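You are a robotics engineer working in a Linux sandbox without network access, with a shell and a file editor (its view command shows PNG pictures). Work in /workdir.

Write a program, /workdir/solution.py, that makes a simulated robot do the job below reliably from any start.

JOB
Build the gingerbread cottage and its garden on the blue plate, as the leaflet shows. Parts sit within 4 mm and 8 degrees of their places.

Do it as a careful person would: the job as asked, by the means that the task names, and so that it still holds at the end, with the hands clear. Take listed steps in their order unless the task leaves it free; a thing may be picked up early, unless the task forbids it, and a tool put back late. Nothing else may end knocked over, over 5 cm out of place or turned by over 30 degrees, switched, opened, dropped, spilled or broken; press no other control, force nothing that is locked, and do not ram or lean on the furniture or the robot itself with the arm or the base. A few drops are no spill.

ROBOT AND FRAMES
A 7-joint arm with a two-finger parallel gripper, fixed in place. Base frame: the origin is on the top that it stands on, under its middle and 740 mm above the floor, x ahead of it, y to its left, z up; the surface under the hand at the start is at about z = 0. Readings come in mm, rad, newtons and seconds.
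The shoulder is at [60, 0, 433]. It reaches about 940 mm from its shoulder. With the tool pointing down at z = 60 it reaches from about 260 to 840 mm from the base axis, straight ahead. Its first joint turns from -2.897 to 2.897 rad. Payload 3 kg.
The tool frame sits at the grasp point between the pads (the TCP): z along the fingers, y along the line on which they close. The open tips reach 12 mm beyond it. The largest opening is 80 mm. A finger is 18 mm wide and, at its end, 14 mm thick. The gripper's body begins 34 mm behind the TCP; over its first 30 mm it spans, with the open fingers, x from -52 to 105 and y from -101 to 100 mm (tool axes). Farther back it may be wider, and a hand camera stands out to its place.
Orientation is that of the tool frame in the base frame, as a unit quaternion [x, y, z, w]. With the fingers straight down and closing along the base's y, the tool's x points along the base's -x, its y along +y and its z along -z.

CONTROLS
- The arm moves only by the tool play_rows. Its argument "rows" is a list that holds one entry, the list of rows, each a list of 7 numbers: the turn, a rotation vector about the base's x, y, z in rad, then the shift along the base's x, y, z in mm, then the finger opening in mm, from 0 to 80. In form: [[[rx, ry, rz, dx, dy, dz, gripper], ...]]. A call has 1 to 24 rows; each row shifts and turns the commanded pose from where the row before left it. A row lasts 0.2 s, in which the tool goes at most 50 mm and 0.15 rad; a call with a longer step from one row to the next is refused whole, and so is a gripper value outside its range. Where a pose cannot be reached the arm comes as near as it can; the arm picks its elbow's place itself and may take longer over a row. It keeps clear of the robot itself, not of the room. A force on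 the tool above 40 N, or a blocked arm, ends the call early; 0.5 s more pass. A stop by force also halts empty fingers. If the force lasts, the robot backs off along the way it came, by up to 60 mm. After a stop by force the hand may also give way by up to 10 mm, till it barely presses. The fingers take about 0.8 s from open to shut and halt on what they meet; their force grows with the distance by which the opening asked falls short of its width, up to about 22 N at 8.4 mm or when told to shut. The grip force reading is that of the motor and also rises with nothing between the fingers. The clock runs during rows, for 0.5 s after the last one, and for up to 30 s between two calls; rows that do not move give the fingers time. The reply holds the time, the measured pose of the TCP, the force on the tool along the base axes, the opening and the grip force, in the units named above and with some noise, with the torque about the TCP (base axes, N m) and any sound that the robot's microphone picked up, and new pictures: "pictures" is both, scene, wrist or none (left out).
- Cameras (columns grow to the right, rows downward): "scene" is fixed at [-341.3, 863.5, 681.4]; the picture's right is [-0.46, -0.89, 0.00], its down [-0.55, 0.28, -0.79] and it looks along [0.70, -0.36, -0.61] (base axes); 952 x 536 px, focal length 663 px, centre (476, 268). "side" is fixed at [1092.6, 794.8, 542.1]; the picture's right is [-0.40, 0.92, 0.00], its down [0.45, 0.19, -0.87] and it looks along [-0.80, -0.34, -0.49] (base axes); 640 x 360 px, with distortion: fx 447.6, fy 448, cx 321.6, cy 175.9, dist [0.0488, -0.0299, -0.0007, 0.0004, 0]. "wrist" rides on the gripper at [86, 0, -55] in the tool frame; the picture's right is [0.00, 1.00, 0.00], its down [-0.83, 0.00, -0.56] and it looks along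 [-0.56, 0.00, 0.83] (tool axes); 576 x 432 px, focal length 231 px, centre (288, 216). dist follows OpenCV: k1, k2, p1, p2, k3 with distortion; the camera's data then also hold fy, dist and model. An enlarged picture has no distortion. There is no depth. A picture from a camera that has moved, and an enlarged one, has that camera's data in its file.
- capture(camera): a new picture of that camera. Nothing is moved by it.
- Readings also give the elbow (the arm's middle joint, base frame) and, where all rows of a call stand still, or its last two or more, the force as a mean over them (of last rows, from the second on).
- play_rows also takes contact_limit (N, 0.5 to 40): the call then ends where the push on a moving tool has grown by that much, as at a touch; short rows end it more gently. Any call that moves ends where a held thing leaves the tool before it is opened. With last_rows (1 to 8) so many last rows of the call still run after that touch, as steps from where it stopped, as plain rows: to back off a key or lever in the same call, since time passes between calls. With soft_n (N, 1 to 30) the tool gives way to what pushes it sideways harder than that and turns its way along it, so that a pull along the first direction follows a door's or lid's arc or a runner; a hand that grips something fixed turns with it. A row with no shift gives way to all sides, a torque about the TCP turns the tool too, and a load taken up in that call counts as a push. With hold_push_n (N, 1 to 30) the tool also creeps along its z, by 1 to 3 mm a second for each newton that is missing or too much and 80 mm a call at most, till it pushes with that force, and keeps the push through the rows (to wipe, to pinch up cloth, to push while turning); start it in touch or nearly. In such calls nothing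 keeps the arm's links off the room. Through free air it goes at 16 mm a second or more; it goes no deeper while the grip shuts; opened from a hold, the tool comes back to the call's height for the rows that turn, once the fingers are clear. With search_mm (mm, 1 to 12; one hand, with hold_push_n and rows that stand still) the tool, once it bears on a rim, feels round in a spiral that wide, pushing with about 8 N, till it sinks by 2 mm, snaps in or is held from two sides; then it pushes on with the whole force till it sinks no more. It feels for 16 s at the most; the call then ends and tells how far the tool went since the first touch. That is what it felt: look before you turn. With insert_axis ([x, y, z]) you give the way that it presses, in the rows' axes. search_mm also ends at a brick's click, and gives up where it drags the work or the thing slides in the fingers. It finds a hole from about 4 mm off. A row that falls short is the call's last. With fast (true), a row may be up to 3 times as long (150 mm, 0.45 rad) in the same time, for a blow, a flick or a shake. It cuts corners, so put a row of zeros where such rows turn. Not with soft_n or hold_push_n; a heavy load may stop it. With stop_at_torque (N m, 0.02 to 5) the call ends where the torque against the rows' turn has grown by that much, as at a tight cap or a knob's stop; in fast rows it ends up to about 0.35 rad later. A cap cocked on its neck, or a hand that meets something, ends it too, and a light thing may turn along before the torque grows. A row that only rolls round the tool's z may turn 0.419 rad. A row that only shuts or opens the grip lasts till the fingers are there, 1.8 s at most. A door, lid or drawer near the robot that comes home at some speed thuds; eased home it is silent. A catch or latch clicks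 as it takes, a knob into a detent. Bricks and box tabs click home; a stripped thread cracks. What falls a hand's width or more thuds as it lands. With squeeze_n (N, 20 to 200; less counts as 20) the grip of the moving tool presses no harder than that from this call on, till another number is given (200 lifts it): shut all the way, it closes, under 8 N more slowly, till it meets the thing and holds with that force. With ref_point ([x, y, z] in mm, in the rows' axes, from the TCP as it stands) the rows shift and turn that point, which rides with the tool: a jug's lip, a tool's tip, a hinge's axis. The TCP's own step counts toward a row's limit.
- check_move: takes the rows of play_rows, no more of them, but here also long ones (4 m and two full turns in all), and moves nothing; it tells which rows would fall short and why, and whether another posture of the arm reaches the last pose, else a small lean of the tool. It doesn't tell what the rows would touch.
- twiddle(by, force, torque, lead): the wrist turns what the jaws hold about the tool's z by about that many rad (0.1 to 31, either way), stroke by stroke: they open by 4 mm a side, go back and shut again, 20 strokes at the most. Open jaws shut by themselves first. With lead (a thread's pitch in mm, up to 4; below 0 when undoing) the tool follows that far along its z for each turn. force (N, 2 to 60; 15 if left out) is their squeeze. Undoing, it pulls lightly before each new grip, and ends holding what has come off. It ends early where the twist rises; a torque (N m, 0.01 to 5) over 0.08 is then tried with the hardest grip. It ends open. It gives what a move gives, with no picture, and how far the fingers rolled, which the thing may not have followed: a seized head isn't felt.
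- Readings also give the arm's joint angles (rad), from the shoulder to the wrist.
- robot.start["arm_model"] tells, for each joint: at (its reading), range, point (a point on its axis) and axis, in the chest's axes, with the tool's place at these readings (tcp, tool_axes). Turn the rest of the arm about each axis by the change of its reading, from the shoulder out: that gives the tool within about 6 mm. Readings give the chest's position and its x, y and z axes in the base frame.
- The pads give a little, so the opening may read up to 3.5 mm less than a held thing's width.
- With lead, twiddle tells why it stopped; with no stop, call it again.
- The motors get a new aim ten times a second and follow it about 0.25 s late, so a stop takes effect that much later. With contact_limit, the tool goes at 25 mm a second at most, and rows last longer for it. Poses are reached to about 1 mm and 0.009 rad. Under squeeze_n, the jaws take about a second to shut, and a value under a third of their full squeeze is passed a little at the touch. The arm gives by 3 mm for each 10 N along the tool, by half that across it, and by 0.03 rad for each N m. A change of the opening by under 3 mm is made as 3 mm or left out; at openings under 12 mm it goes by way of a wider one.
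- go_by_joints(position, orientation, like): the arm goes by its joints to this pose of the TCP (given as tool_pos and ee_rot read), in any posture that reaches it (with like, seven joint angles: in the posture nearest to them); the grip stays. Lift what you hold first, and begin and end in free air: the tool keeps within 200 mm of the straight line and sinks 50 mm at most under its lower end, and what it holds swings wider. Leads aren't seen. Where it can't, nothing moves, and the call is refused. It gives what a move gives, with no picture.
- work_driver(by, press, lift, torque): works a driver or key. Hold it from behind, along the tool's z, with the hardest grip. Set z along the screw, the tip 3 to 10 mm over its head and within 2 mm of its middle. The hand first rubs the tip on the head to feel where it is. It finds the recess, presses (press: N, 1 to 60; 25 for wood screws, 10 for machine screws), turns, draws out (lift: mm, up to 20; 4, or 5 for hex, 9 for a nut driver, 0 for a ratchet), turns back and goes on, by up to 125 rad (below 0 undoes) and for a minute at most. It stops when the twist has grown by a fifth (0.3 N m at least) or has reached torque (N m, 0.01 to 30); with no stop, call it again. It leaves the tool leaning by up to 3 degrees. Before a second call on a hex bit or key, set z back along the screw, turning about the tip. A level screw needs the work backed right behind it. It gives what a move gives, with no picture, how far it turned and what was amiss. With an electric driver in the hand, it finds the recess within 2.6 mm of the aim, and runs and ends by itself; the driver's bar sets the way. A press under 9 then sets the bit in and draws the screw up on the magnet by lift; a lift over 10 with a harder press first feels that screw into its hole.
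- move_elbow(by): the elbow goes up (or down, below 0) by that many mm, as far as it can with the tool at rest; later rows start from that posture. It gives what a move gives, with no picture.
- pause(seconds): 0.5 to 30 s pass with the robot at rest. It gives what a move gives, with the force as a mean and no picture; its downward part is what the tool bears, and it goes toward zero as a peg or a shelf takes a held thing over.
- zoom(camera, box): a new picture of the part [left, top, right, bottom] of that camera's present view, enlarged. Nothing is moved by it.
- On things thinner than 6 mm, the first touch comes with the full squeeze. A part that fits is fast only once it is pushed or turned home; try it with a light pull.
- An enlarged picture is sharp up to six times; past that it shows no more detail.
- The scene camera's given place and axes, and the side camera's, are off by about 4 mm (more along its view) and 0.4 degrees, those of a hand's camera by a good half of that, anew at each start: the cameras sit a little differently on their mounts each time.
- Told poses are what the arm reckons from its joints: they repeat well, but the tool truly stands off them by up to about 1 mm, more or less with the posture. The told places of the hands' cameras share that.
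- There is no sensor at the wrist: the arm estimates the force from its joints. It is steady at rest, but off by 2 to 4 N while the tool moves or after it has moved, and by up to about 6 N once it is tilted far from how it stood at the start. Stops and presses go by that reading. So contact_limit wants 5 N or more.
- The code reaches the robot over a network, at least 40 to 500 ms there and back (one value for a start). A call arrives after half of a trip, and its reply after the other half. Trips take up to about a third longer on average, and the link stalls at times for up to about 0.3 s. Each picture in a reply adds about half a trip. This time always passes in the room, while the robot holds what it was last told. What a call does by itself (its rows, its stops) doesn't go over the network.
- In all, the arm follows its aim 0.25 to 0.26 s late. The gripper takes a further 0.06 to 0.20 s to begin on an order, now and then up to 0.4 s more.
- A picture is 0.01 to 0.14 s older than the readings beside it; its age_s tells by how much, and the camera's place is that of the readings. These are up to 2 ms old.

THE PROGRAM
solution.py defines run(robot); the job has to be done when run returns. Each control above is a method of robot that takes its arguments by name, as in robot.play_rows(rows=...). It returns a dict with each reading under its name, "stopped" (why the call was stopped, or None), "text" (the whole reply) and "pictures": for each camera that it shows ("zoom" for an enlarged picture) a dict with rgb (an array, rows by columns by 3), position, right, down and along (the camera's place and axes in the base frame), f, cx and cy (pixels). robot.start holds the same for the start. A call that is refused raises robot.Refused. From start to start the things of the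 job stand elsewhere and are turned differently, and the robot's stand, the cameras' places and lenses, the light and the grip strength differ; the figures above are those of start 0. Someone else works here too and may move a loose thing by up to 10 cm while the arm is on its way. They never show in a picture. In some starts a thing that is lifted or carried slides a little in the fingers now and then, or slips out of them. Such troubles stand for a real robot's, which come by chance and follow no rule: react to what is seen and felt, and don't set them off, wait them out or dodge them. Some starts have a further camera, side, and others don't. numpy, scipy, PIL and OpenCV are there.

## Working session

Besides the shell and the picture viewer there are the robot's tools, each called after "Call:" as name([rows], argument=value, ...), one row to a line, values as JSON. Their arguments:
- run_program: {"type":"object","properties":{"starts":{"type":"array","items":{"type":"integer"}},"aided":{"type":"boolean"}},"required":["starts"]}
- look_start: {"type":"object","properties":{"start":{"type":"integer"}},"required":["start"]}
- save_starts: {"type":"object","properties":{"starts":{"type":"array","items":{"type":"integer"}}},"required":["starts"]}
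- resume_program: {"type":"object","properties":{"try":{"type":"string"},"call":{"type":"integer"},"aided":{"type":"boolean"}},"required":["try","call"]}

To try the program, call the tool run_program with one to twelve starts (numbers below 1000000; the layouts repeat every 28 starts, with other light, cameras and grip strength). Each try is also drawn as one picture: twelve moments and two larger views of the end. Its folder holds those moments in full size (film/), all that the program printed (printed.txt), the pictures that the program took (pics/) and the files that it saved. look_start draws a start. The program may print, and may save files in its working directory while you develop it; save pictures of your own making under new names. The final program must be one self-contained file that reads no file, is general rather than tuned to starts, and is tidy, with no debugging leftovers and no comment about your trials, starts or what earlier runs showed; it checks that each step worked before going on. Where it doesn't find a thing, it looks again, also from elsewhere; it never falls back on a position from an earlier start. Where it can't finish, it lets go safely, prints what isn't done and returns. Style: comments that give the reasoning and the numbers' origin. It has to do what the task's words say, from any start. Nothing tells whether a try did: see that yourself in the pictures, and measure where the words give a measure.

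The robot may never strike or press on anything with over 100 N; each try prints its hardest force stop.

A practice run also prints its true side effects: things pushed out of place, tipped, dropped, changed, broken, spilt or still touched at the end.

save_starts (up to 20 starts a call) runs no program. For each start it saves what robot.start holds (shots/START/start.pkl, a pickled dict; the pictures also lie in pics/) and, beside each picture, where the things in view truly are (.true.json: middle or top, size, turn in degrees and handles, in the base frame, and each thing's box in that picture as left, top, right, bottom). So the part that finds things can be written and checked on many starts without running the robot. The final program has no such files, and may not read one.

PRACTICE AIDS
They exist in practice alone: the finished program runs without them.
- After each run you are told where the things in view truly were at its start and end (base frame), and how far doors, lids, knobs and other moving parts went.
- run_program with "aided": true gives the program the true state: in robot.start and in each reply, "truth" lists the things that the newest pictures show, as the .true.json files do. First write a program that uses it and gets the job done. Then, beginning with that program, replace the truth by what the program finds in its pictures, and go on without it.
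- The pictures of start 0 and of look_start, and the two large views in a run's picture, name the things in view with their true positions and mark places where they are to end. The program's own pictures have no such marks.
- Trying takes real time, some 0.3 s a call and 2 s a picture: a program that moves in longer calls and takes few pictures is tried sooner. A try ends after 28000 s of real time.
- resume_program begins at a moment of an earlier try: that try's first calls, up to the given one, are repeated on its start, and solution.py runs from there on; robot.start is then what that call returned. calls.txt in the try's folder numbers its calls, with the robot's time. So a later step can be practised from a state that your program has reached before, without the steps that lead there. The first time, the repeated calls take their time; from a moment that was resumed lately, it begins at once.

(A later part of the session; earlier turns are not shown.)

View /workdir/dev/a.jpg

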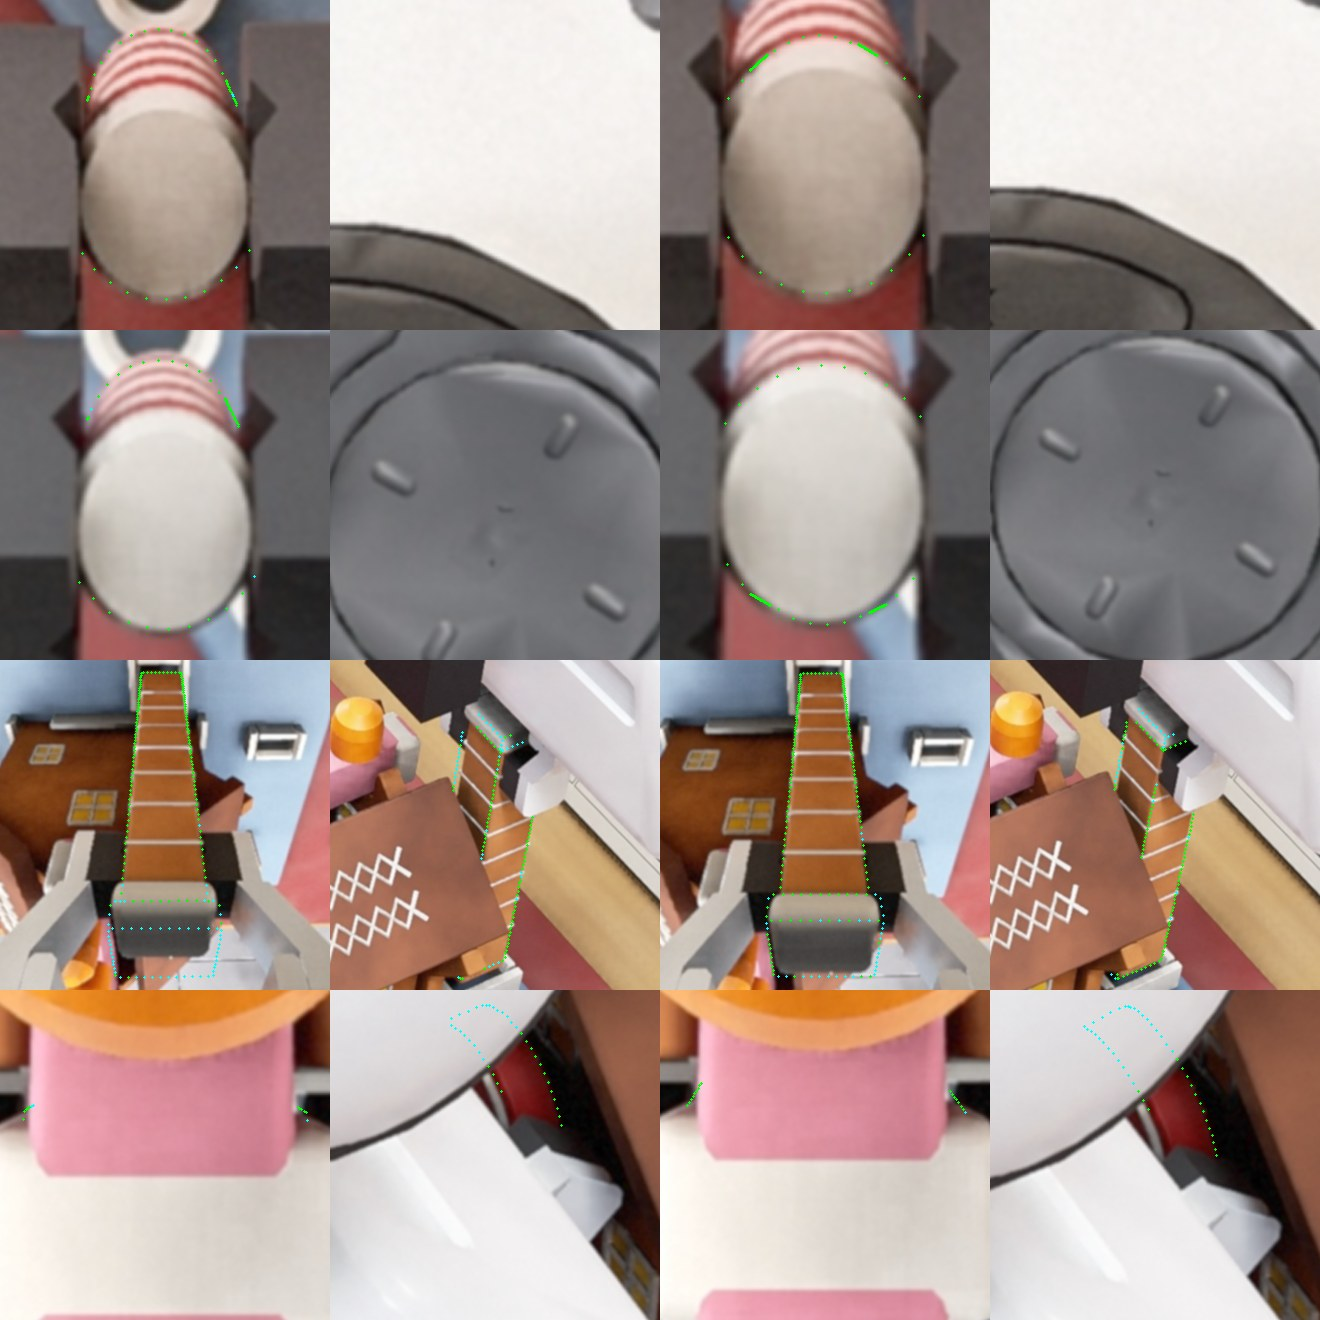

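```bash
cd /workdir && ls && wc -l src/* old/src_v1/* dev/harness.py old/harness_v1.py && cat src/p1*.py
```

```text
dev
mk.py
old
pics
runs
shots
solution.py
src
start0
   297 src/p1_shapes.py
   227 src/p2_fit.py
   202 src/p3_arm.py
   353 src/p4_find.py
   136 src/p5_plan.py
     1 src/p6_build.py
   281 old/src_v1/p1_shapes.py
   216 old/src_v1/p2_fit.py
   163 old/src_v1/p3_arm.py
   225 old/src_v1/p4_find.py
   136 old/src_v1/p5_plan.py
   309 old/src_v1/p6_build.py
   120 dev/harness.py
   120 old/harness_v1.py
  2786 total
"""Build the gingerbread cottage and its garden on the blue plate.

The kit's parts are known as solid models. They are found by colour, measured by fitting the
models' edges to pictures, and carried in the leaflet's order. Each part is measured again
before the grasp, in the fingers, and in its place. Units are mm, degrees, N and s.
"""
import functools
import itertools
from typing import NamedTuple

import cv2
import numpy as np
from numpy.linalg import inv, norm
from scipy.spatial import ConvexHull
from scipy.spatial.transform import Rotation


# ---------------------------------------------------------------------------------------------
# Poses are 4 x 4 matrices.

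def frame(rotation=np.eye(3), place=(0, 0, 0)):
    """One pose, or an array of them for an array of rotations."""
    pose = np.tile(np.eye(4), (*rotation.shape[:-2], 1, 1))
    pose[..., :3, :3], pose[..., :3, 3] = rotation, place
    return pose


def shift(x, y, z):
    return frame(place=(x, y, z))


def turn(axis, degrees):
    return frame(Rotation.from_euler(axis, degrees, degrees=True).as_matrix())


def apply(pose, points):
    return np.asarray(points, float) @ pose[:3, :3].T + pose[:3, 3]


def twist(pose):
    """A pose as six numbers: the shift, then the rotation vector in degrees."""
    return np.r_[pose[:3, 3], Rotation.from_matrix(pose[:3, :3]).as_rotvec(degrees=True)]


def untwist(six):
    return frame(Rotation.from_rotvec(six[..., 3:], degrees=True).as_matrix(), six[..., :3])


def at_height(pose, z):
    return shift(0, 0, z - pose[2, 3]) @ pose


def heading(vector):
    return np.degrees(np.arctan2(vector[1], vector[0]))


def wrap(degrees):
    return (degrees + 180) % 360 - 180


def unit(vectors):
    return vectors / np.maximum(norm(vectors, axis=-1, keepdims=True), 1e-9)


# ---------------------------------------------------------------------------------------------
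# Shapes are unions of convex solids, each given by its colour and its corner points.

def box(x, y, z):
    return np.array(list(itertools.product(x, y, z)), float)


def slab(outline, y=(-4, 4)):
    """A prism over an outline in x and z. All the biscuits are 8 thick."""
    return np.array([(x, side, z) for x, z in outline for side in y], float)


def lathe(profile, x=0, y=0, sides=20):
    """A round solid about an upright axis, from (radius, height) pairs."""
    angles = np.arange(sides) * 2 * np.pi / sides
    return np.array([(x + r * np.cos(a), y + r * np.sin(a), z)
                     for r, z in profile for a in angles])


def both_sides(outline):
    return [outline, [(-x, z) for x, z in outline]]


class Shape:
    """Holds a model's bounding planes, points along its edges and points on its skin."""

    def __init__(self, solids, spacing=2.0):
        self.colours = [colour for colour, _ in solids]
        self.solids = [points for _, points in solids]
        self.corners = np.vstack(self.solids)
        self.middle = (self.corners.min(0) + self.corners.max(0)) / 2
        self.radius = norm(self.corners - self.middle, axis=1).max()
        hulls = [ConvexHull(points) for points in self.solids]
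        faces = [np.unique(hull.equations.round(4), axis=0) for hull in hulls]
        self.planes = np.vstack(faces)
        self.starts = np.cumsum([0] + [len(f) for f in faces[:-1]])
        edges = self._outside(np.vstack([self._edges(k, hull, spacing)
                                         for k, hull in enumerate(hulls)]))
        self.edge, self.tangent = edges[:, 1:4], edges[:, 4:7]
        self.face_a, self.face_b = edges[:, 7:10], edges[:, 10:13]
        self.direction = (np.abs(self.tangent) > 0.5) @ (1, 2, 4)  # alike for like directions
        skin = self._outside(np.vstack([self._skin(k, hull, spacing)
                                        for k, hull in enumerate(hulls)]))
        self.skin, self.normal = skin[:, 1:4], skin[:, 4:7]
        self.skin_colour = np.array(self.colours)[skin[:, 0].astype(int)]

    @staticmethod
    def _edges(index, hull, spacing):
        rows = []
        normals = hull.equations[:, :3]
        for i, corner in itertools.product(range(len(normals)), range(3)):
            j = hull.neighbors[i, corner]
            if j > i and normals[i] @ normals[j] < 0.9999:
                a, b = hull.points[np.delete(hull.simplices[i], corner)]
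                count = max(1, int(norm(b - a) / spacing))
                rows += [[index, *(a + (b - a) * (k + 0.5) / count), *unit(b - a),
                          *normals[i], *normals[j]] for k in range(count)]
        return np.array(rows)

    @staticmethod
    def _skin(index, hull, spacing):
        random = np.random.default_rng(index)
        triangles = hull.points[hull.simplices]
        sides = triangles[:, 1:] - triangles[:, :1]
        area = norm(np.cross(sides[:, 0], sides[:, 1]), axis=1) / 2
        count = int(area.sum() / (2 * spacing ** 2)) + 1
        chosen = random.choice(len(area), count, p=area / area.sum())
        points = (random.dirichlet((1, 1, 1), count)[:, :, None] * triangles[chosen]).sum(1)
        return np.c_[np.full(count, index), points, hull.equations[chosen, :3]]

    def _outside(self, rows):
        """Drops the points that lie on a seam or inside another solid of this shape."""
        depth = self.distances(rows[:, 1:4])
        depth[np.arange(len(rows)), rows[:, 0].astype(int)] = 1
        return rows[depth.min(1) > 0.05]

    def distances(self, points):
        """From each point to each solid: negative inside, and never too large outside."""
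        heights = points @ self.planes[:, :3].T + self.planes[:, 3]
        return np.maximum.reduceat(heights, self.starts, axis=1)

    def lines(self, eye):
        """How surely each edge point shows a line to this eye: 1 on a rim, 0.4 on a crease."""
        to_eye = unit(eye - self.edge)
        a, b = (self.face_a * to_eye).sum(1), (self.face_b * to_eye).sum(1)
        # Faces that meet at under 45 degrees show no line, and faces seen edge-on a double one.
        crease = ((self.face_a * self.face_b).sum(1) < 0.7) & (np.minimum(a, b) > 0.15)
        return np.where(a * b < 0, 1.0, 0.4 * crease)

    def hides(self, points, eye, margin=-0.1):
        """Which points are behind this shape, grown by margin, as seen from eye."""
        hidden = np.zeros(len(points), bool)
        rays = unit(eye - points)
        near = norm(np.cross(self.middle - points, rays), axis=1) < self.radius + margin + 1
        if near.any():
            planes = self.planes.astype(np.float32)
            heights = points[near].astype(np.float32) @ planes[:, :3].T + (planes[:, 3] - margin)
            slopes = rays[near].astype(np.float32) @ planes[:, :3].T + 1e-9
            crossing = -heights / slopes
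            enter = np.maximum.reduceat(np.where(slopes < 0, crossing, 0), self.starts, axis=1)
            leave = np.minimum.reduceat(np.where(slopes > 0, crossing, 1e9), self.starts, axis=1)
            before_eye = enter < norm(eye - points[near], axis=1)[:, None]
            hidden[near] = ((leave > enter + 0.2) & (leave > 0.8) & before_eye).any(1)
        return hidden


# ---------------------------------------------------------------------------------------------
# The kit, as measured in enlarged pictures. A part's origin is the middle of its foot. The
# plate's origin is the middle of its top, with x to the right and y to the back in the leaflet.

PLATE_HALF, PLATE_THICKNESS, RACK_THICKNESS = (133.8, 112.1), 8, 5
GABLE_Y = (59, -27)                   # back and front slot
WALL_X, HOUSE_Y = 44, 16
DOOR_AT, CHIMNEY_AT, PEG_AT = (0, -41), (30, 92), (98, -40)
TREES_AT = ((100, 50), (-100, 40))
POSTS_AT = ((-75, -93), (-30, -93), (30, -93), (75, -93))
EAVE = (60.5, 65)                     # x and z of the corner between a gable's slope and its stop
ROOF_LEAN = 50                        # of a laid roof panel, from upright
NOTCH_Z, RIDGE_HEIGHT, RIDGE_PEG_PITCH, STEM_HEIGHT = 96, 20, 36, 22
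TALLEST = 134                         # the gumdrops on the ridge


def rails(x, y, across, half_gap, half_length):
    """Two rails, 12 high, with a lead-in on the sides that face each other."""
    profile = [(half_gap + out, z) for out, z in [(0, 0), (4.8, 0), (4.8, 12), (2, 12), (0, 9)]]
    axes = [0, 1, 2] if across == "x" else [1, 0, 2]
    return [slab(outline, (-half_length, half_length))[:, axes] + (x, y, 0)
            for outline in both_sides(profile)]


def plate_solids():
    icing = [lathe([(11.2, 0), (11.2, 12)], *at) for at in POSTS_AT]
    for y in GABLE_Y:
        icing += rails(0, y, "y", 4.8, 31.8) + rails(0, y, "x", 52.8, 9.5)
    for x in (-WALL_X, WALL_X):
        icing += rails(x, HOUSE_Y, "x", 4.8, 28)
    for at, half_x, half_y in [(DOOR_AT, 15.8, 4.8), (CHIMNEY_AT, 10.8, 10.8),
                               (TREES_AT[0], 11.8, 4.8), (TREES_AT[1], 11.8, 4.8)]:
        icing += rails(*at, "y", half_y, half_x) + rails(*at, "x", half_x, half_y + 4.8)
    return ([("blue", box(*np.outer(PLATE_HALF, (-1, 1)), (-PLATE_THICKNESS, 0))),
             ("wood", lathe([(3, 0), (3, 30.5), (2, 32)], *PEG_AT, 12))]
            + [("orange", lathe([(8.1, 0), (8.1, 0.3)], 0, y)) for y in (-63, -82, -101)]
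            + [("white", solid) for solid in icing])


def rack_solids():
    return ([("wood", box((-62, 62), (-90, 90), (0, RACK_THICKNESS)))]
            + [("wood", rail + (0, 0, RACK_THICKNESS))
               for y in (-75, -25, 25, 75) for rail in rails(0, y, "y", 4.8, 50)])


def window(x, z, half):
    return "window", box((x - half, x + half), (-5, 5), (z - half, z + half))


def gable_solids():
    outlines = [[(-52, 0), (52, 0), (52, 47), (-52, 47)],
                [(-52, 47), (52, 47), (52, 72.2), (23.7, 96), (-23.7, 96), (-52, 72.2)]]
    for outline in ([(7, 96), (23.7, 96), (9.4, 108), (8.4, 108), (7, 105)],
                    [(52, 47), (66.2, 60.9), EAVE, (52, 72.2)],
                    [EAVE, (66.2, 60.9), (72, 66.6), (66.1, 71.6)]):
        outlines += both_sides(outline)
    return ([("ginger", slab(outline)) for outline in outlines]
            + [window(0, 71.5, 10), window(-29, 33.5, 8), window(29, 33.5, 8)])


def tree_solids():
    tiers = [(11, 0, 11, 18), (24, 18, 10, 41), (18, 41, 6.5, 61), (12, 61, 0.6, 80)]
    return [("green", slab([(-a, low), (a, low), (b, high), (-b, high)]))
            for a, low, b, high in tiers]


def door_solids():
    arch = [(15 * np.cos(a), 36 + 15 * np.sin(a)) for a in np.linspace(0, np.pi, 11)]
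    return [("red", slab([(-15, 0), (15, 0)] + arch))]


def ridge_solids():
    return ([("pink", box((-50.3, 50.3), (-6, 6), (0, RIDGE_HEIGHT)))]
            + [("white", box((50.3 * s, 57.8 * s), (-9, 9), (0, RIDGE_HEIGHT))) for s in (-1, 1)]
            + [("wood", lathe([(2.4, RIDGE_HEIGHT), (2.4, 28), (1.5, 29)], k * RIDGE_PEG_PITCH, 0, 8))
               for k in (-1, 0, 1)])


def post_solids():
    """The red bands stand a little proud, so that their borders count as edges."""
    bands = [0, 2, 6, 11.5, 15.5, 21, 25, 30.5, 34.5, 40]
    return [(("white", "red")[k % 2], lathe([(6 + k % 2 / 10, z) for z in (low, high)], sides=16))
            for k, (low, high) in enumerate(zip(bands, bands[1:]))]


PLATE = Shape(plate_solids(), 3.0)
SHAPES = {
    "plate": PLATE,
    "rack": Shape(rack_solids(), 3.0),
    "gable": Shape(gable_solids()),
    "wall": Shape([("ginger", box((-38.3, 38.3), (-4, 4), (0, 66))),
                   window(-17, 37, 10), window(17, 37, 10)]),
    "roof panel": Shape([("brown", box((-60, 60), (-4, 4), (0, 58)))]),
    "ridge": Shape(ridge_solids(), 1.5),
    "gumdrop": Shape([("orange", lathe([(9, 0), (9, 9), (8, 15), (4, 18)]))], 1.0),
    "chimney": Shape([("fudge", box((-10, 10), (-10, 10), (0, 120))),
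                      ("white", box((-12, 12), (-12, 12), (120, 126)))]),
    "door": Shape(door_solids(), 1.5),
    "tree": Shape(tree_solids(), 1.5),
    "post": Shape(post_solids(), 1.0),
    "stem": Shape([("cream", lathe([(10, 0), (10, STEM_HEIGHT)]))], 1.0),
    "cap": Shape([("red", lathe([(18, 0), (18, 10), (14.5, 17), (6.5, 21)], sides=24))], 1.5),
}

# The hand in the tool frame, measured in side views. A finger is given with its pad's face
# at y = 0. The pads have a V-groove along z and one along x, which cross 3 beyond the TCP.
PAD_OUTLINE = [(-9, -6), (9, -6), (9, 8), (5, 12), (-5, 12), (-9, 8)]
FINGER = Shape([("black", slab(PAD_OUTLINE, (0, 9.5))), ("white", slab(PAD_OUTLINE, (9.5, 14.3))),
                ("white", np.vstack([box((-9, 9), (8, 15.5), [-6]), box((-9, 9), (17, 26), [-22])])),
                ("white", box((-10.5, 10.5), (12, 26), (-37, -22)))], 1.0)
HAND = Shape([("white", box((-20, 20), (-102, 102), (-115, -35))),            # body
              ("black", box((-53, -30), (-17, 17), (-82, -37))),              # box behind it
              ("black", slab([(79, -66), (97, -43), (108, -62), (91, -86)], (-14, 14))),  # camera
              ("black", slab([(28, -85), (28, -101), (86, -80), (80, -66)], (-6, 6))),    # its arm
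              ("white", lathe([(48, -260), (48, -100)], sides=12))], 5.0)     # wrist
# The upper arm or the forearm, from its first joint, with room for its bends.
LIMB_RADIUS = 75
LIMB = Shape([("white", lathe([(45, -60), (LIMB_RADIUS, -30), (LIMB_RADIUS, 390), (45, 440)],
                              sides=8))], 30.0)
WRIST = Shape([("white", lathe([(45, -105), (90, -55), (90, 55), (45, 105)], sides=8))], 30.0)
# The room that is left to the leaflet on its easel behind the mat, in the plate's frame.
LEAFLET = Shape([("white", apply(shift(-190, 220, -16) @ turn("z", 101),
                                 slab([(-5, 0), (180, 0), (180, 290), (120, 290)], (-215, 215))))],
                8.0)
# The slab that the robot is bolted to and the pole on it, in the base frame.
STAND = Shape([("black", box((-205, 150), (-135, 215), (70, 100))),
               ("black", lathe([(25, 100), (25, 400)], -160, 165, 8))], 8.0)
```

```bash
cd /workdir && cat src/p2*.py
```

```text
# ---------------------------------------------------------------------------------------------
# Measuring: uncertain poses are adjusted till the models' edges lie on the pictures' edges.

class Pose:
    """An uncertain pose: a guess and its spread along and about its own axes (0 = fixed)."""

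    def __init__(self, guess, spread=(0,) * 6):
        self.value, self.guess = guess.copy(), guess.copy()
        self.spread = np.array(spread, float)

    def loosen(self, *spread):
        """Takes the present value as the guess for the next measurement."""
        self.guess, self.spread = self.value.copy(), np.array(spread, float)
        return self


def product(chain):
    pose = np.eye(4)
    for link in chain:
        pose = pose @ link.value
    return pose


class Body:
    """A shape at the end of a chain of poses that begins at the robot's base."""

    def __init__(self, shape, *chain):
        self.shape, self.chain = shape, list(chain)

    @property
    def pose(self):
        return product(self.chain)

    def hides(self, points, eye, margin=-0.1):
        back = inv(self.pose)
        return self.shape.hides(apply(back, points), apply(back, eye), margin)


class Part(Body):
    def __init__(self, kind, *chain):
        super().__init__(SHAPES[kind], *chain)
        self.kind = kind


class View:
    """A picture, its camera's chain of poses, and the hand as it stood at that moment."""

    def __init__(self, picture, camera, tool, opening, limbs=()):
        self.rgb = cv2.GaussianBlur(picture["rgb"].astype(np.float32), (0, 0), 0.8)
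        self.f, self.centre = picture["f"], np.array([picture["cx"], picture["cy"]])
        self.size = np.array(self.rgb.shape[1::-1])
        self.slack = Pose(np.eye(4))  # lets this one picture shift against the others
        self.camera, self.tool = [*camera, self.slack], tool
        self.fingers = [Body(FINGER, tool, Pose(turn("z", a) @ shift(0, opening / 2, 0)))
                        for a in (0, 180)]
        self.hand = self.fingers + [Body(HAND, tool), *limbs] * (tool not in camera)

    @property
    def eye(self):
        return product(self.camera)[:3, 3]

    def project(self, points):
        local = apply(inv(product(self.camera)), points)
        depth = np.maximum(local[..., 2], 1)
        return local[..., :2] / depth[..., None] * self.f + self.centre, depth

    def shows(self, points, blockers):
        """Which points are in the picture and behind neither the hand nor a blocker."""
        pixels, depth = self.project(points)
        shown = (depth > 20) & (pixels > 4).all(1) & (pixels < self.size - 4).all(1)
        for body, margin in [(b, -0.1) for b in blockers] + [(b, 0.0) for b in self.hand]:
            shown[shown] = ~body.hides(points[shown], self.eye, margin)
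        return shown

    def sample(self, pixels, image=None):
        """The image at an array of pixel places with two leading axes."""
        pixels = (pixels - 0.5).astype(np.float32)
        return cv2.remap(self.rgb if image is None else image, pixels[..., 0], pixels[..., 1],
                         cv2.INTER_LINEAR, borderMode=cv2.BORDER_REPLICATE)


class Outline:
    """The edges of one body that one view shows, with the picture's contrast across them."""

    STEP = 0.5  # px between the contrast's samples

    def __init__(self, view, body, blockers):
        shape, pose = body.shape, body.pose
        trust = shape.lines(apply(inv(pose), view.eye))
        chosen = np.flatnonzero(trust)
        chosen = chosen[view.shows(apply(pose, shape.edge[chosen]), {body, *blockers})]
        self.view, self.body, self.chosen, self.trust = view, body, chosen, trust[chosen]

    def look(self, reach):
        """Samples the contrast up to reach mm to either side of where the edges now fall."""
        view, pose = self.view, self.body.pose
        self.points = apply(pose, self.body.shape.edge[self.chosen])
        pixels, depth = view.project(self.points)
        ahead = self.points + 0.1 * self.body.shape.tangent[self.chosen] @ pose[:3, :3].T
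        along = unit(view.project(ahead)[0] - pixels)
        across = along[:, ::-1] * (-1, 1)
        self.scale = view.f / np.median(depth)
        self.reach = max(reach * self.scale, 2.0)
        count = int(self.reach / self.STEP) + 2
        offsets = np.arange(-count - 2, count + 3) * self.STEP
        line = pixels[:, None] + offsets[:, None] * across[:, None]
        strip = sum(view.sample(line + k * along[:, None]) for k in (-2, 0, 2)) / 3
        # Dividing by the brightness's root lets edges in the shade count like lit ones.
        self.contrast = (norm(strip[:, 4:] - strip[:, :-4], axis=2)
                         / np.sqrt(strip[:, 2:-2].max(2) / 128 + 0.15))
        self.offsets = offsets[2:-2]
        sideways = (across * (pixels - view.centre)).sum(1) / view.f
        self.gradient = (np.c_[across, -sideways] * (view.f / depth)[:, None]
                         @ product(view.camera)[:3, :3].T)

    def slopes(self, link):
        """How many px each edge point moves across its edge for each of the link's six axes."""
        total = np.zeros((len(self.points), 6))
        for chain, sign in ((self.body.chain, 1), (self.view.camera, -1)):
            if link in chain:
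                pose = product(chain[:chain.index(link) + 1])
                gradient = self.gradient @ pose[:3, :3]
                lever = np.cross(apply(inv(pose), self.points), gradient) * np.pi / 180
                total += sign * np.c_[gradient, lever]
        return total

    def peaks(self):
        """The offset in px of the likeliest edge near each point, and its contrast."""
        left, middle, right = self.contrast[:, :-2], self.contrast[:, 1:-1], self.contrast[:, 2:]
        offsets = self.offsets[1:-1]
        merit = (np.minimum(middle, 50) * (middle >= left) * (middle > right)
                 * np.exp(-(offsets / self.reach) ** 2))
        best = (np.arange(len(merit)), merit.argmax(1))
        bend = np.minimum(left[best] - 2 * middle[best] + right[best], -1e-6)
        fine = np.clip((left[best] - right[best]) / (2 * bend), -1, 1) * self.STEP
        return offsets[best[1]] + fine, middle[best] * (merit[best] > 0)


def outlines(sights, blockers):
    found = [Outline(view, body, blockers) for view, body in sights]
    return [outline for outline in found if len(outline.chosen) >= 5]


def hunt(sights, link, reach, blockers=()):
    """Moves one link to where most edges match, out of many trials within twice its spread."""
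    lines = outlines(sights, blockers)
    if not lines:
        return
    random = np.random.default_rng(0)
    for line in lines:
        line.look(reach)
    slopes = [line.slopes(link) for line in lines]
    seeds = np.zeros((1, 6))
    for size in (2.0, 0.5, 0.15):
        trials = np.vstack([seeds, seeds[random.integers(len(seeds), size=2500)]
                            + random.uniform(-size, size, (2500, 6)) * link.spread])
        score = np.zeros(len(trials))
        for line, slope in zip(lines, slopes):
            some = slice(None, None, len(slope) // 250 + 1)
            merit = (line.contrast / (line.contrast + 20))[some].astype(np.float32)
            blur = max(1.0, size * reach * line.scale / line.STEP / 30)
            merit = cv2.GaussianBlur(merit, (2 * int(3 * blur) + 1, 1), blur)
            merit = (merit - merit.mean(1, keepdims=True)) * line.trust[some, None]
            column = np.rint((trials @ slope[some].T - line.offsets[0]) / line.STEP).astype(int)
            column = np.clip(column, 0, len(line.offsets) - 1)
            score += merit[np.arange(len(merit)), column].sum(1) * some.step
        seeds = trials[np.argsort(-score)[:12]]
    link.value = link.value @ untwist(seeds[0])


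def adjust(sights, links, reaches=(2.5, 2, 1.5, 1.2, 1, 1), blockers=()):
    """Least squares over the links, with edges sought within each reach (mm) in turn.

    Sights are (view, body) pairs. Returns the share of the edges that were found in place,
    and leaves each link's remaining uncertainty in its attribute doubt.
    """
    spread = np.concatenate([link.spread for link in links])
    free = spread > 0
    lines, stiffness = [], np.diag(spread[free] ** -2)
    for number, reach in enumerate(reaches):
        if number % 3 == 0:
            lines = outlines(sights, blockers)
        drift = np.concatenate([twist(inv(link.guess) @ link.value) for link in links])
        stiffness = np.diag(spread[free] ** -2)
        pull = -stiffness @ drift[free]
        for line in lines:
            line.look(reach)
            offset, contrast = line.peaks()
            # An edge is good to 0.3 mm and 0.5 px; its errors run alike over some four points.
            weight = (line.trust * np.clip((contrast - 6) / 20, 0, 1)
                      / (1 + (offset / (0.4 * line.reach)) ** 2) ** 2
                      / (4 * (0.25 + (0.3 * line.scale) ** 2)))
            slopes = np.hstack([line.slopes(link) for link in links])[:, free]
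            stiffness += slopes.T @ (slopes * weight[:, None])
            pull += slopes.T @ (weight * offset)
        step = np.zeros(len(spread))
        step[free] = np.linalg.solve(stiffness, pull)
        for link, six in zip(links, step.reshape(-1, 6)):
            link.value = link.value @ untwist(six)
    doubt = np.zeros(len(spread))
    doubt[free] = np.sqrt(np.diag(inv(stiffness)))
    for link, six in zip(links, doubt.reshape(-1, 6)):
        link.doubt = six
    return support(lines)


def tally(lines):
    """For all the edge points: a weight, and from 0 to 1 how closely a clear edge lies there.

    Long edges match however far a part has slid along them, so the short ones count more.
    """
    weights, hits = [np.zeros(0)], [np.zeros(0)]
    for line in lines:
        line.look(1.5)
        offset, contrast = line.peaks()
        direction, trust = line.body.shape.direction[line.chosen], np.sqrt(line.trust)
        weights.append(trust / np.sqrt(np.bincount(direction, trust)[direction] + 2))
        hits.append(np.exp(-offset ** 2 / (1 + (0.45 * line.scale) ** 2)) * np.clip(contrast / 8 - 0.5, 0, 1))
    return np.concatenate(weights), np.concatenate(hits)


def support(lines):
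    """The share of the edges that are found in place, or nan if too few of them show."""
    weights, hits = tally(lines)
    return weights @ (hits > 0.2) / weights.sum() if weights.sum() > 4 else np.nan
```

```bash
cd /workdir && cat src/p3*.py
```

```text
# ---------------------------------------------------------------------------------------------
# The arm and its cameras.

DOWN = frame(np.diag([-1.0, 1.0, -1.0]))  # fingers down, closing along the base's y
# The wrist camera in the tool frame as built; how it sits today is calibrated at the start.
MOUNT = frame(turn("y", -34.19)[:3, :3] @ turn("z", 90)[:3, :3], (85.7, 0, -55.4))
# From the arm's model: the wrist joint lies 207 behind the TCP and 88 beside the tool's axis,
# and can be 200 to 719 from the shoulder. The last joint turns 164 degrees off its middle.
WRIST_BACK, WRIST_ASIDE, FULL_FOLD, FULL_STRETCH, FULL_ROLL = 207, 88, 200, 719, 164
UPPER_ARM, FOREARM = 327, 393


def yaw_and_lean(pose):
    """Splits the tool's orientation into a yaw and, in the yawed axes, a lean off the vertical."""
    axis = np.cross((0, 0, -1), pose[:3, 2])
    lean = unit(axis) * np.degrees(np.arccos(np.clip(-pose[2, 2], -1, 1)))
    yaw = heading(Rotation.from_rotvec(-lean, degrees=True).apply(pose[:3, 1])) - 90
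    return yaw, apply(turn("z", -yaw), lean)


def sweep(start, end, parts, laps=0):
    """Poses at these parts of a straight line. An upright load stays upright on the way."""
    (yaw_a, lean_a), (yaw_b, lean_b) = yaw_and_lean(start), yaw_and_lean(end)
    spin = wrap(yaw_b - yaw_a) + 360 * laps
    return [shift(*(start[:3, 3] + (end[:3, 3] - start[:3, 3]) * part))
            @ turn("z", yaw_a + spin * part)
            @ untwist(np.r_[0, 0, 0, lean_a + (lean_b - lean_a) * part]) @ DOWN for part in parts]


def row(start, end, opening):
    spin = Rotation.from_matrix(end[:3, :3] @ start[:3, :3].T).as_rotvec()
    return [float(v) for v in (*spin, *(end[:3, 3] - start[:3, 3]), opening)]


def camera_pose(picture):
    axes = np.array([picture["right"], picture["down"], picture["along"]]).T
    return frame(Rotation.from_matrix(axes).as_matrix(), picture["position"])


def viewpoint(target, yaw, height, slant=0.3, lean=0):
    """The tool pose that has the camera this high over target, set back by slant times that."""
    pose = turn("z", yaw) @ DOWN @ turn("y", lean)
    camera = target + height * (np.array([0, 0, 1]) + slant * apply(turn("z", yaw), (-1, 0, 0)))
    pose[:3, 3] = camera - pose[:3, :3] @ MOUNT[:3, 3]
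    return pose


def pointing(start, end):
    """A pose at start with its z toward end."""
    return frame(Rotation.align_vectors([end - start], [(0, 0, 1)])[0].as_matrix(), start)


class Arm:
    def __init__(self, robot):
        self.robot = robot
        self.note(robot.start)
        self.opening = 80.0
        self.aim = None  # the commanded pose, while the arm stands well short of it
        self.lenses = robot.start["pictures"]
        self.shoulder = np.add(robot.start["chest position"], robot.start["arm_model"]["point"][1])
        # Spreads are the task's figures for how far the cameras sit off their told places.
        self.mount = Pose(MOUNT, (2, 2, 3, 0.3, 0.3, 0.3))
        self.scene = Pose(camera_pose(self.lenses["scene"]), (4, 4, 8, 0.4, 0.4, 0.4))
        # The wrist camera's told place has a constant offset in the base frame.
        told = camera_pose(self.lenses["wrist"]) @ inv(MOUNT)
        self.told_offset = told[:3, 3] - self.pose[:3, 3]

    def note(self, reply):
        self.pose = frame(Rotation.from_quat(reply["ee_rot"]).as_matrix(), reply["tool_pos"])
        self.width, self.force = reply["width"], reply["grasp_force"]
        self.elbow, self.stopped = np.array(reply["elbow"]), reply["stopped"]

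    def bearing(self, point):
        return heading(point - self.shoulder)

    def posture(self, pose):
        """The wrist's distance from the shoulder and the last joint's angle off its middle."""
        x, z = pose[:3, 0], pose[:3, 2]
        line = pose[:3, 3] - WRIST_BACK * z - self.shoulder
        aside = line - (line @ z) * z
        roll = np.degrees(np.arctan2(np.cross(aside, x) @ z, -aside @ x))
        return np.hypot(line @ z, norm(aside) - WRIST_ASIDE), wrap(roll - 45)

    def joints(self, pose):
        """The places of the elbow, when it is up, and of the wrist."""
        z = pose[:3, 2]
        line = pose[:3, 3] - WRIST_BACK * z - self.shoulder
        line -= WRIST_ASIDE * unit(line - (line @ z) * z)
        along = (line @ line + UPPER_ARM ** 2 - FOREARM ** 2) / (2 * norm(line))
        up = unit(np.cross(np.cross(line, (0, 0, 1)), line))
        elbow = along * unit(line) + np.sqrt(max(UPPER_ARM ** 2 - along ** 2, 0)) * up
        return self.shoulder + elbow, self.shoulder + line

    def limbs(self):
        """The arm as it stands, which may be in the scene camera's way."""
        wrist, flange = self.joints(self.pose)[1], apply(self.pose, (0, 0, -WRIST_BACK))
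        return [Body(LIMB, Pose(pointing(self.shoulder, self.elbow))),
                Body(LIMB, Pose(pointing(self.elbow, wrist))),
                Body(WRIST, Pose(pointing((wrist + flange) / 2, flange)))]

    def raise_elbow(self):
        """The elbow can drift low, where the forearm nears the table and the joints' ends."""
        sag = self.joints(self.pose)[0][2] - self.elbow[2]
        if sag > 50:
            self.note(self.robot.move_elbow(by=float(sag - 20)))

    def path(self, start, end, speed, pace=0.13):
        """Poses up to speed mm and pace rad apart, turning the way that the last joint allows."""
        fine = np.linspace(0, 1, 17)
        rolls = np.array([self.posture(pose)[1] for pose in sweep(start, end, fine)])
        laps = 0
        if norm(twist(inv(start) @ end)[3:]) > 45:
            laps = round((rolls[-1] - rolls[0] - wrap(np.diff(rolls)).sum()) / 360)
        poses = sweep(start, end, fine, laps)
        angle = 16 * max(norm(row(a, b, 0)[:3]) for a, b in zip(poses, poses[1:]))
        count = int(max(norm(end[:3, 3] - start[:3, 3]) / speed, angle / pace)) + 1
        steps = np.arange(1.0, count + 1)
        if count > 1 and 10 < speed <= 50:  # ease in and out
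            steps = np.r_[1 / 3, steps[:-1], count - 1 / 3, count]
        return sweep(start, end, steps / count, laps)

    def rows(self, waypoints, speed, pace=0.13):
        poses = [self.pose if self.aim is None else self.aim]
        for end in waypoints:
            poses += self.path(poses[-1], end, speed, pace)
        return [row(a, b, self.opening) for a, b in zip(poses, poses[1:])]

    def play(self, rows, **options):
        """Returns why the rows were stopped, or None."""
        self.note(self.robot.play_rows(rows=[rows], **options))
        return self.stopped

    def reaches(self, *waypoints):
        """Asks the robot whether it could go through the waypoints."""
        rows = self.rows(waypoints, 400, 1.0)[:24]
        try:
            return "would fall short" not in self.robot.check_move(rows=[rows])["text"]
        except self.robot.Refused:  # the way is too long or turns too much
            return False

    def away(self, pose):
        """The way to a pose, with mm and degrees counted alike."""
        return norm(twist(inv(pose) @ self.pose))

    def move(self, pose, speed=45, **options):
        """Goes to the pose at up to speed mm a row. Returns why it stopped, or None."""
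        rows, self.aim = self.rows([pose], speed), None
        for first in range(0, len(rows), 24):
            if self.play(rows[first:first + 24], **options):
                return self.stopped
        if self.away(pose) > 3:  # it may only be late
            self.play([[0.0] * 6 + [self.opening]] * 5)
        if self.away(pose) > 3 and not self.stopped:
            self.aim = pose
        return self.stopped

    def grip(self, opening, squeeze=200):
        self.opening = float(min(opening, 80))
        self.play([[0.0] * 6 + [self.opening]] * 2, squeeze_n=squeeze)

    def pinch(self, width):
        """Closes on a fragile thing with 1 to 4 N, well under the 7 N that dent soft food.

        The force is about 2.6 N for each mm that the jaws aim under the width, but they land
        only to about 0.6 mm. A change of just under 3 mm is made as exactly 3 mm, though. So
        they first land beside the thing, and take that step if it ends 0.4 to 1.4 mm inside it.
        That step is not to be had under 12 mm, where they simply try till the force is right.
        """
        for attempt in range(40):
            aim = width - 0.3 * (attempt // 12)
            self.grip(aim + 6 + attempt * 0.7 % 2)
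            if aim > 11:
                self.grip(aim + 2.2 + 0.25 * (attempt % 3))
                if self.width < aim + 1.6:
                    continue
                self.grip(max(self.width - 2.1, aim - 0.4))
            else:
                self.grip(width - 0.4)
            if self.force >= (1.5 if attempt < 20 else 1.0):
                return

    def look(self, camera, points=None, margin=8):
        """A view that is enlarged on the points as far as they allow, or the whole picture."""
        lens, tool = self.lenses[camera], Pose(self.pose)
        chain = [tool, self.mount] if camera == "wrist" else [self.scene]
        size = np.array(lens["rgb"].shape[1::-1])
        low, high = np.zeros(2), size
        if points is not None:
            pixels, depth = View(lens, chain, tool, self.width).project(points)
            pad = margin * lens["f"] / np.median(depth)
            low, high = np.clip([pixels.min(0) - pad, pixels.max(0) + pad], 0, size)
        half = size / 2 * np.clip(((high - low) / size).max(), 1 / 6, 1)
        middle = np.clip((low + high) / 2, half, size - half)
        corners = [int(v) for v in np.rint(np.r_[middle - half, middle + half])]
        picture = self.robot.zoom(camera=camera, box=corners)["pictures"]["zoom"]
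        if camera == "wrist":
            # The camera's data are finer and fresher than the last reading of the tool's pose.
            self.pose = shift(*-self.told_offset) @ camera_pose(picture) @ inv(MOUNT)
            tool.value = tool.guess = self.pose
        return View(picture, chain, tool, self.width, self.limbs())
```

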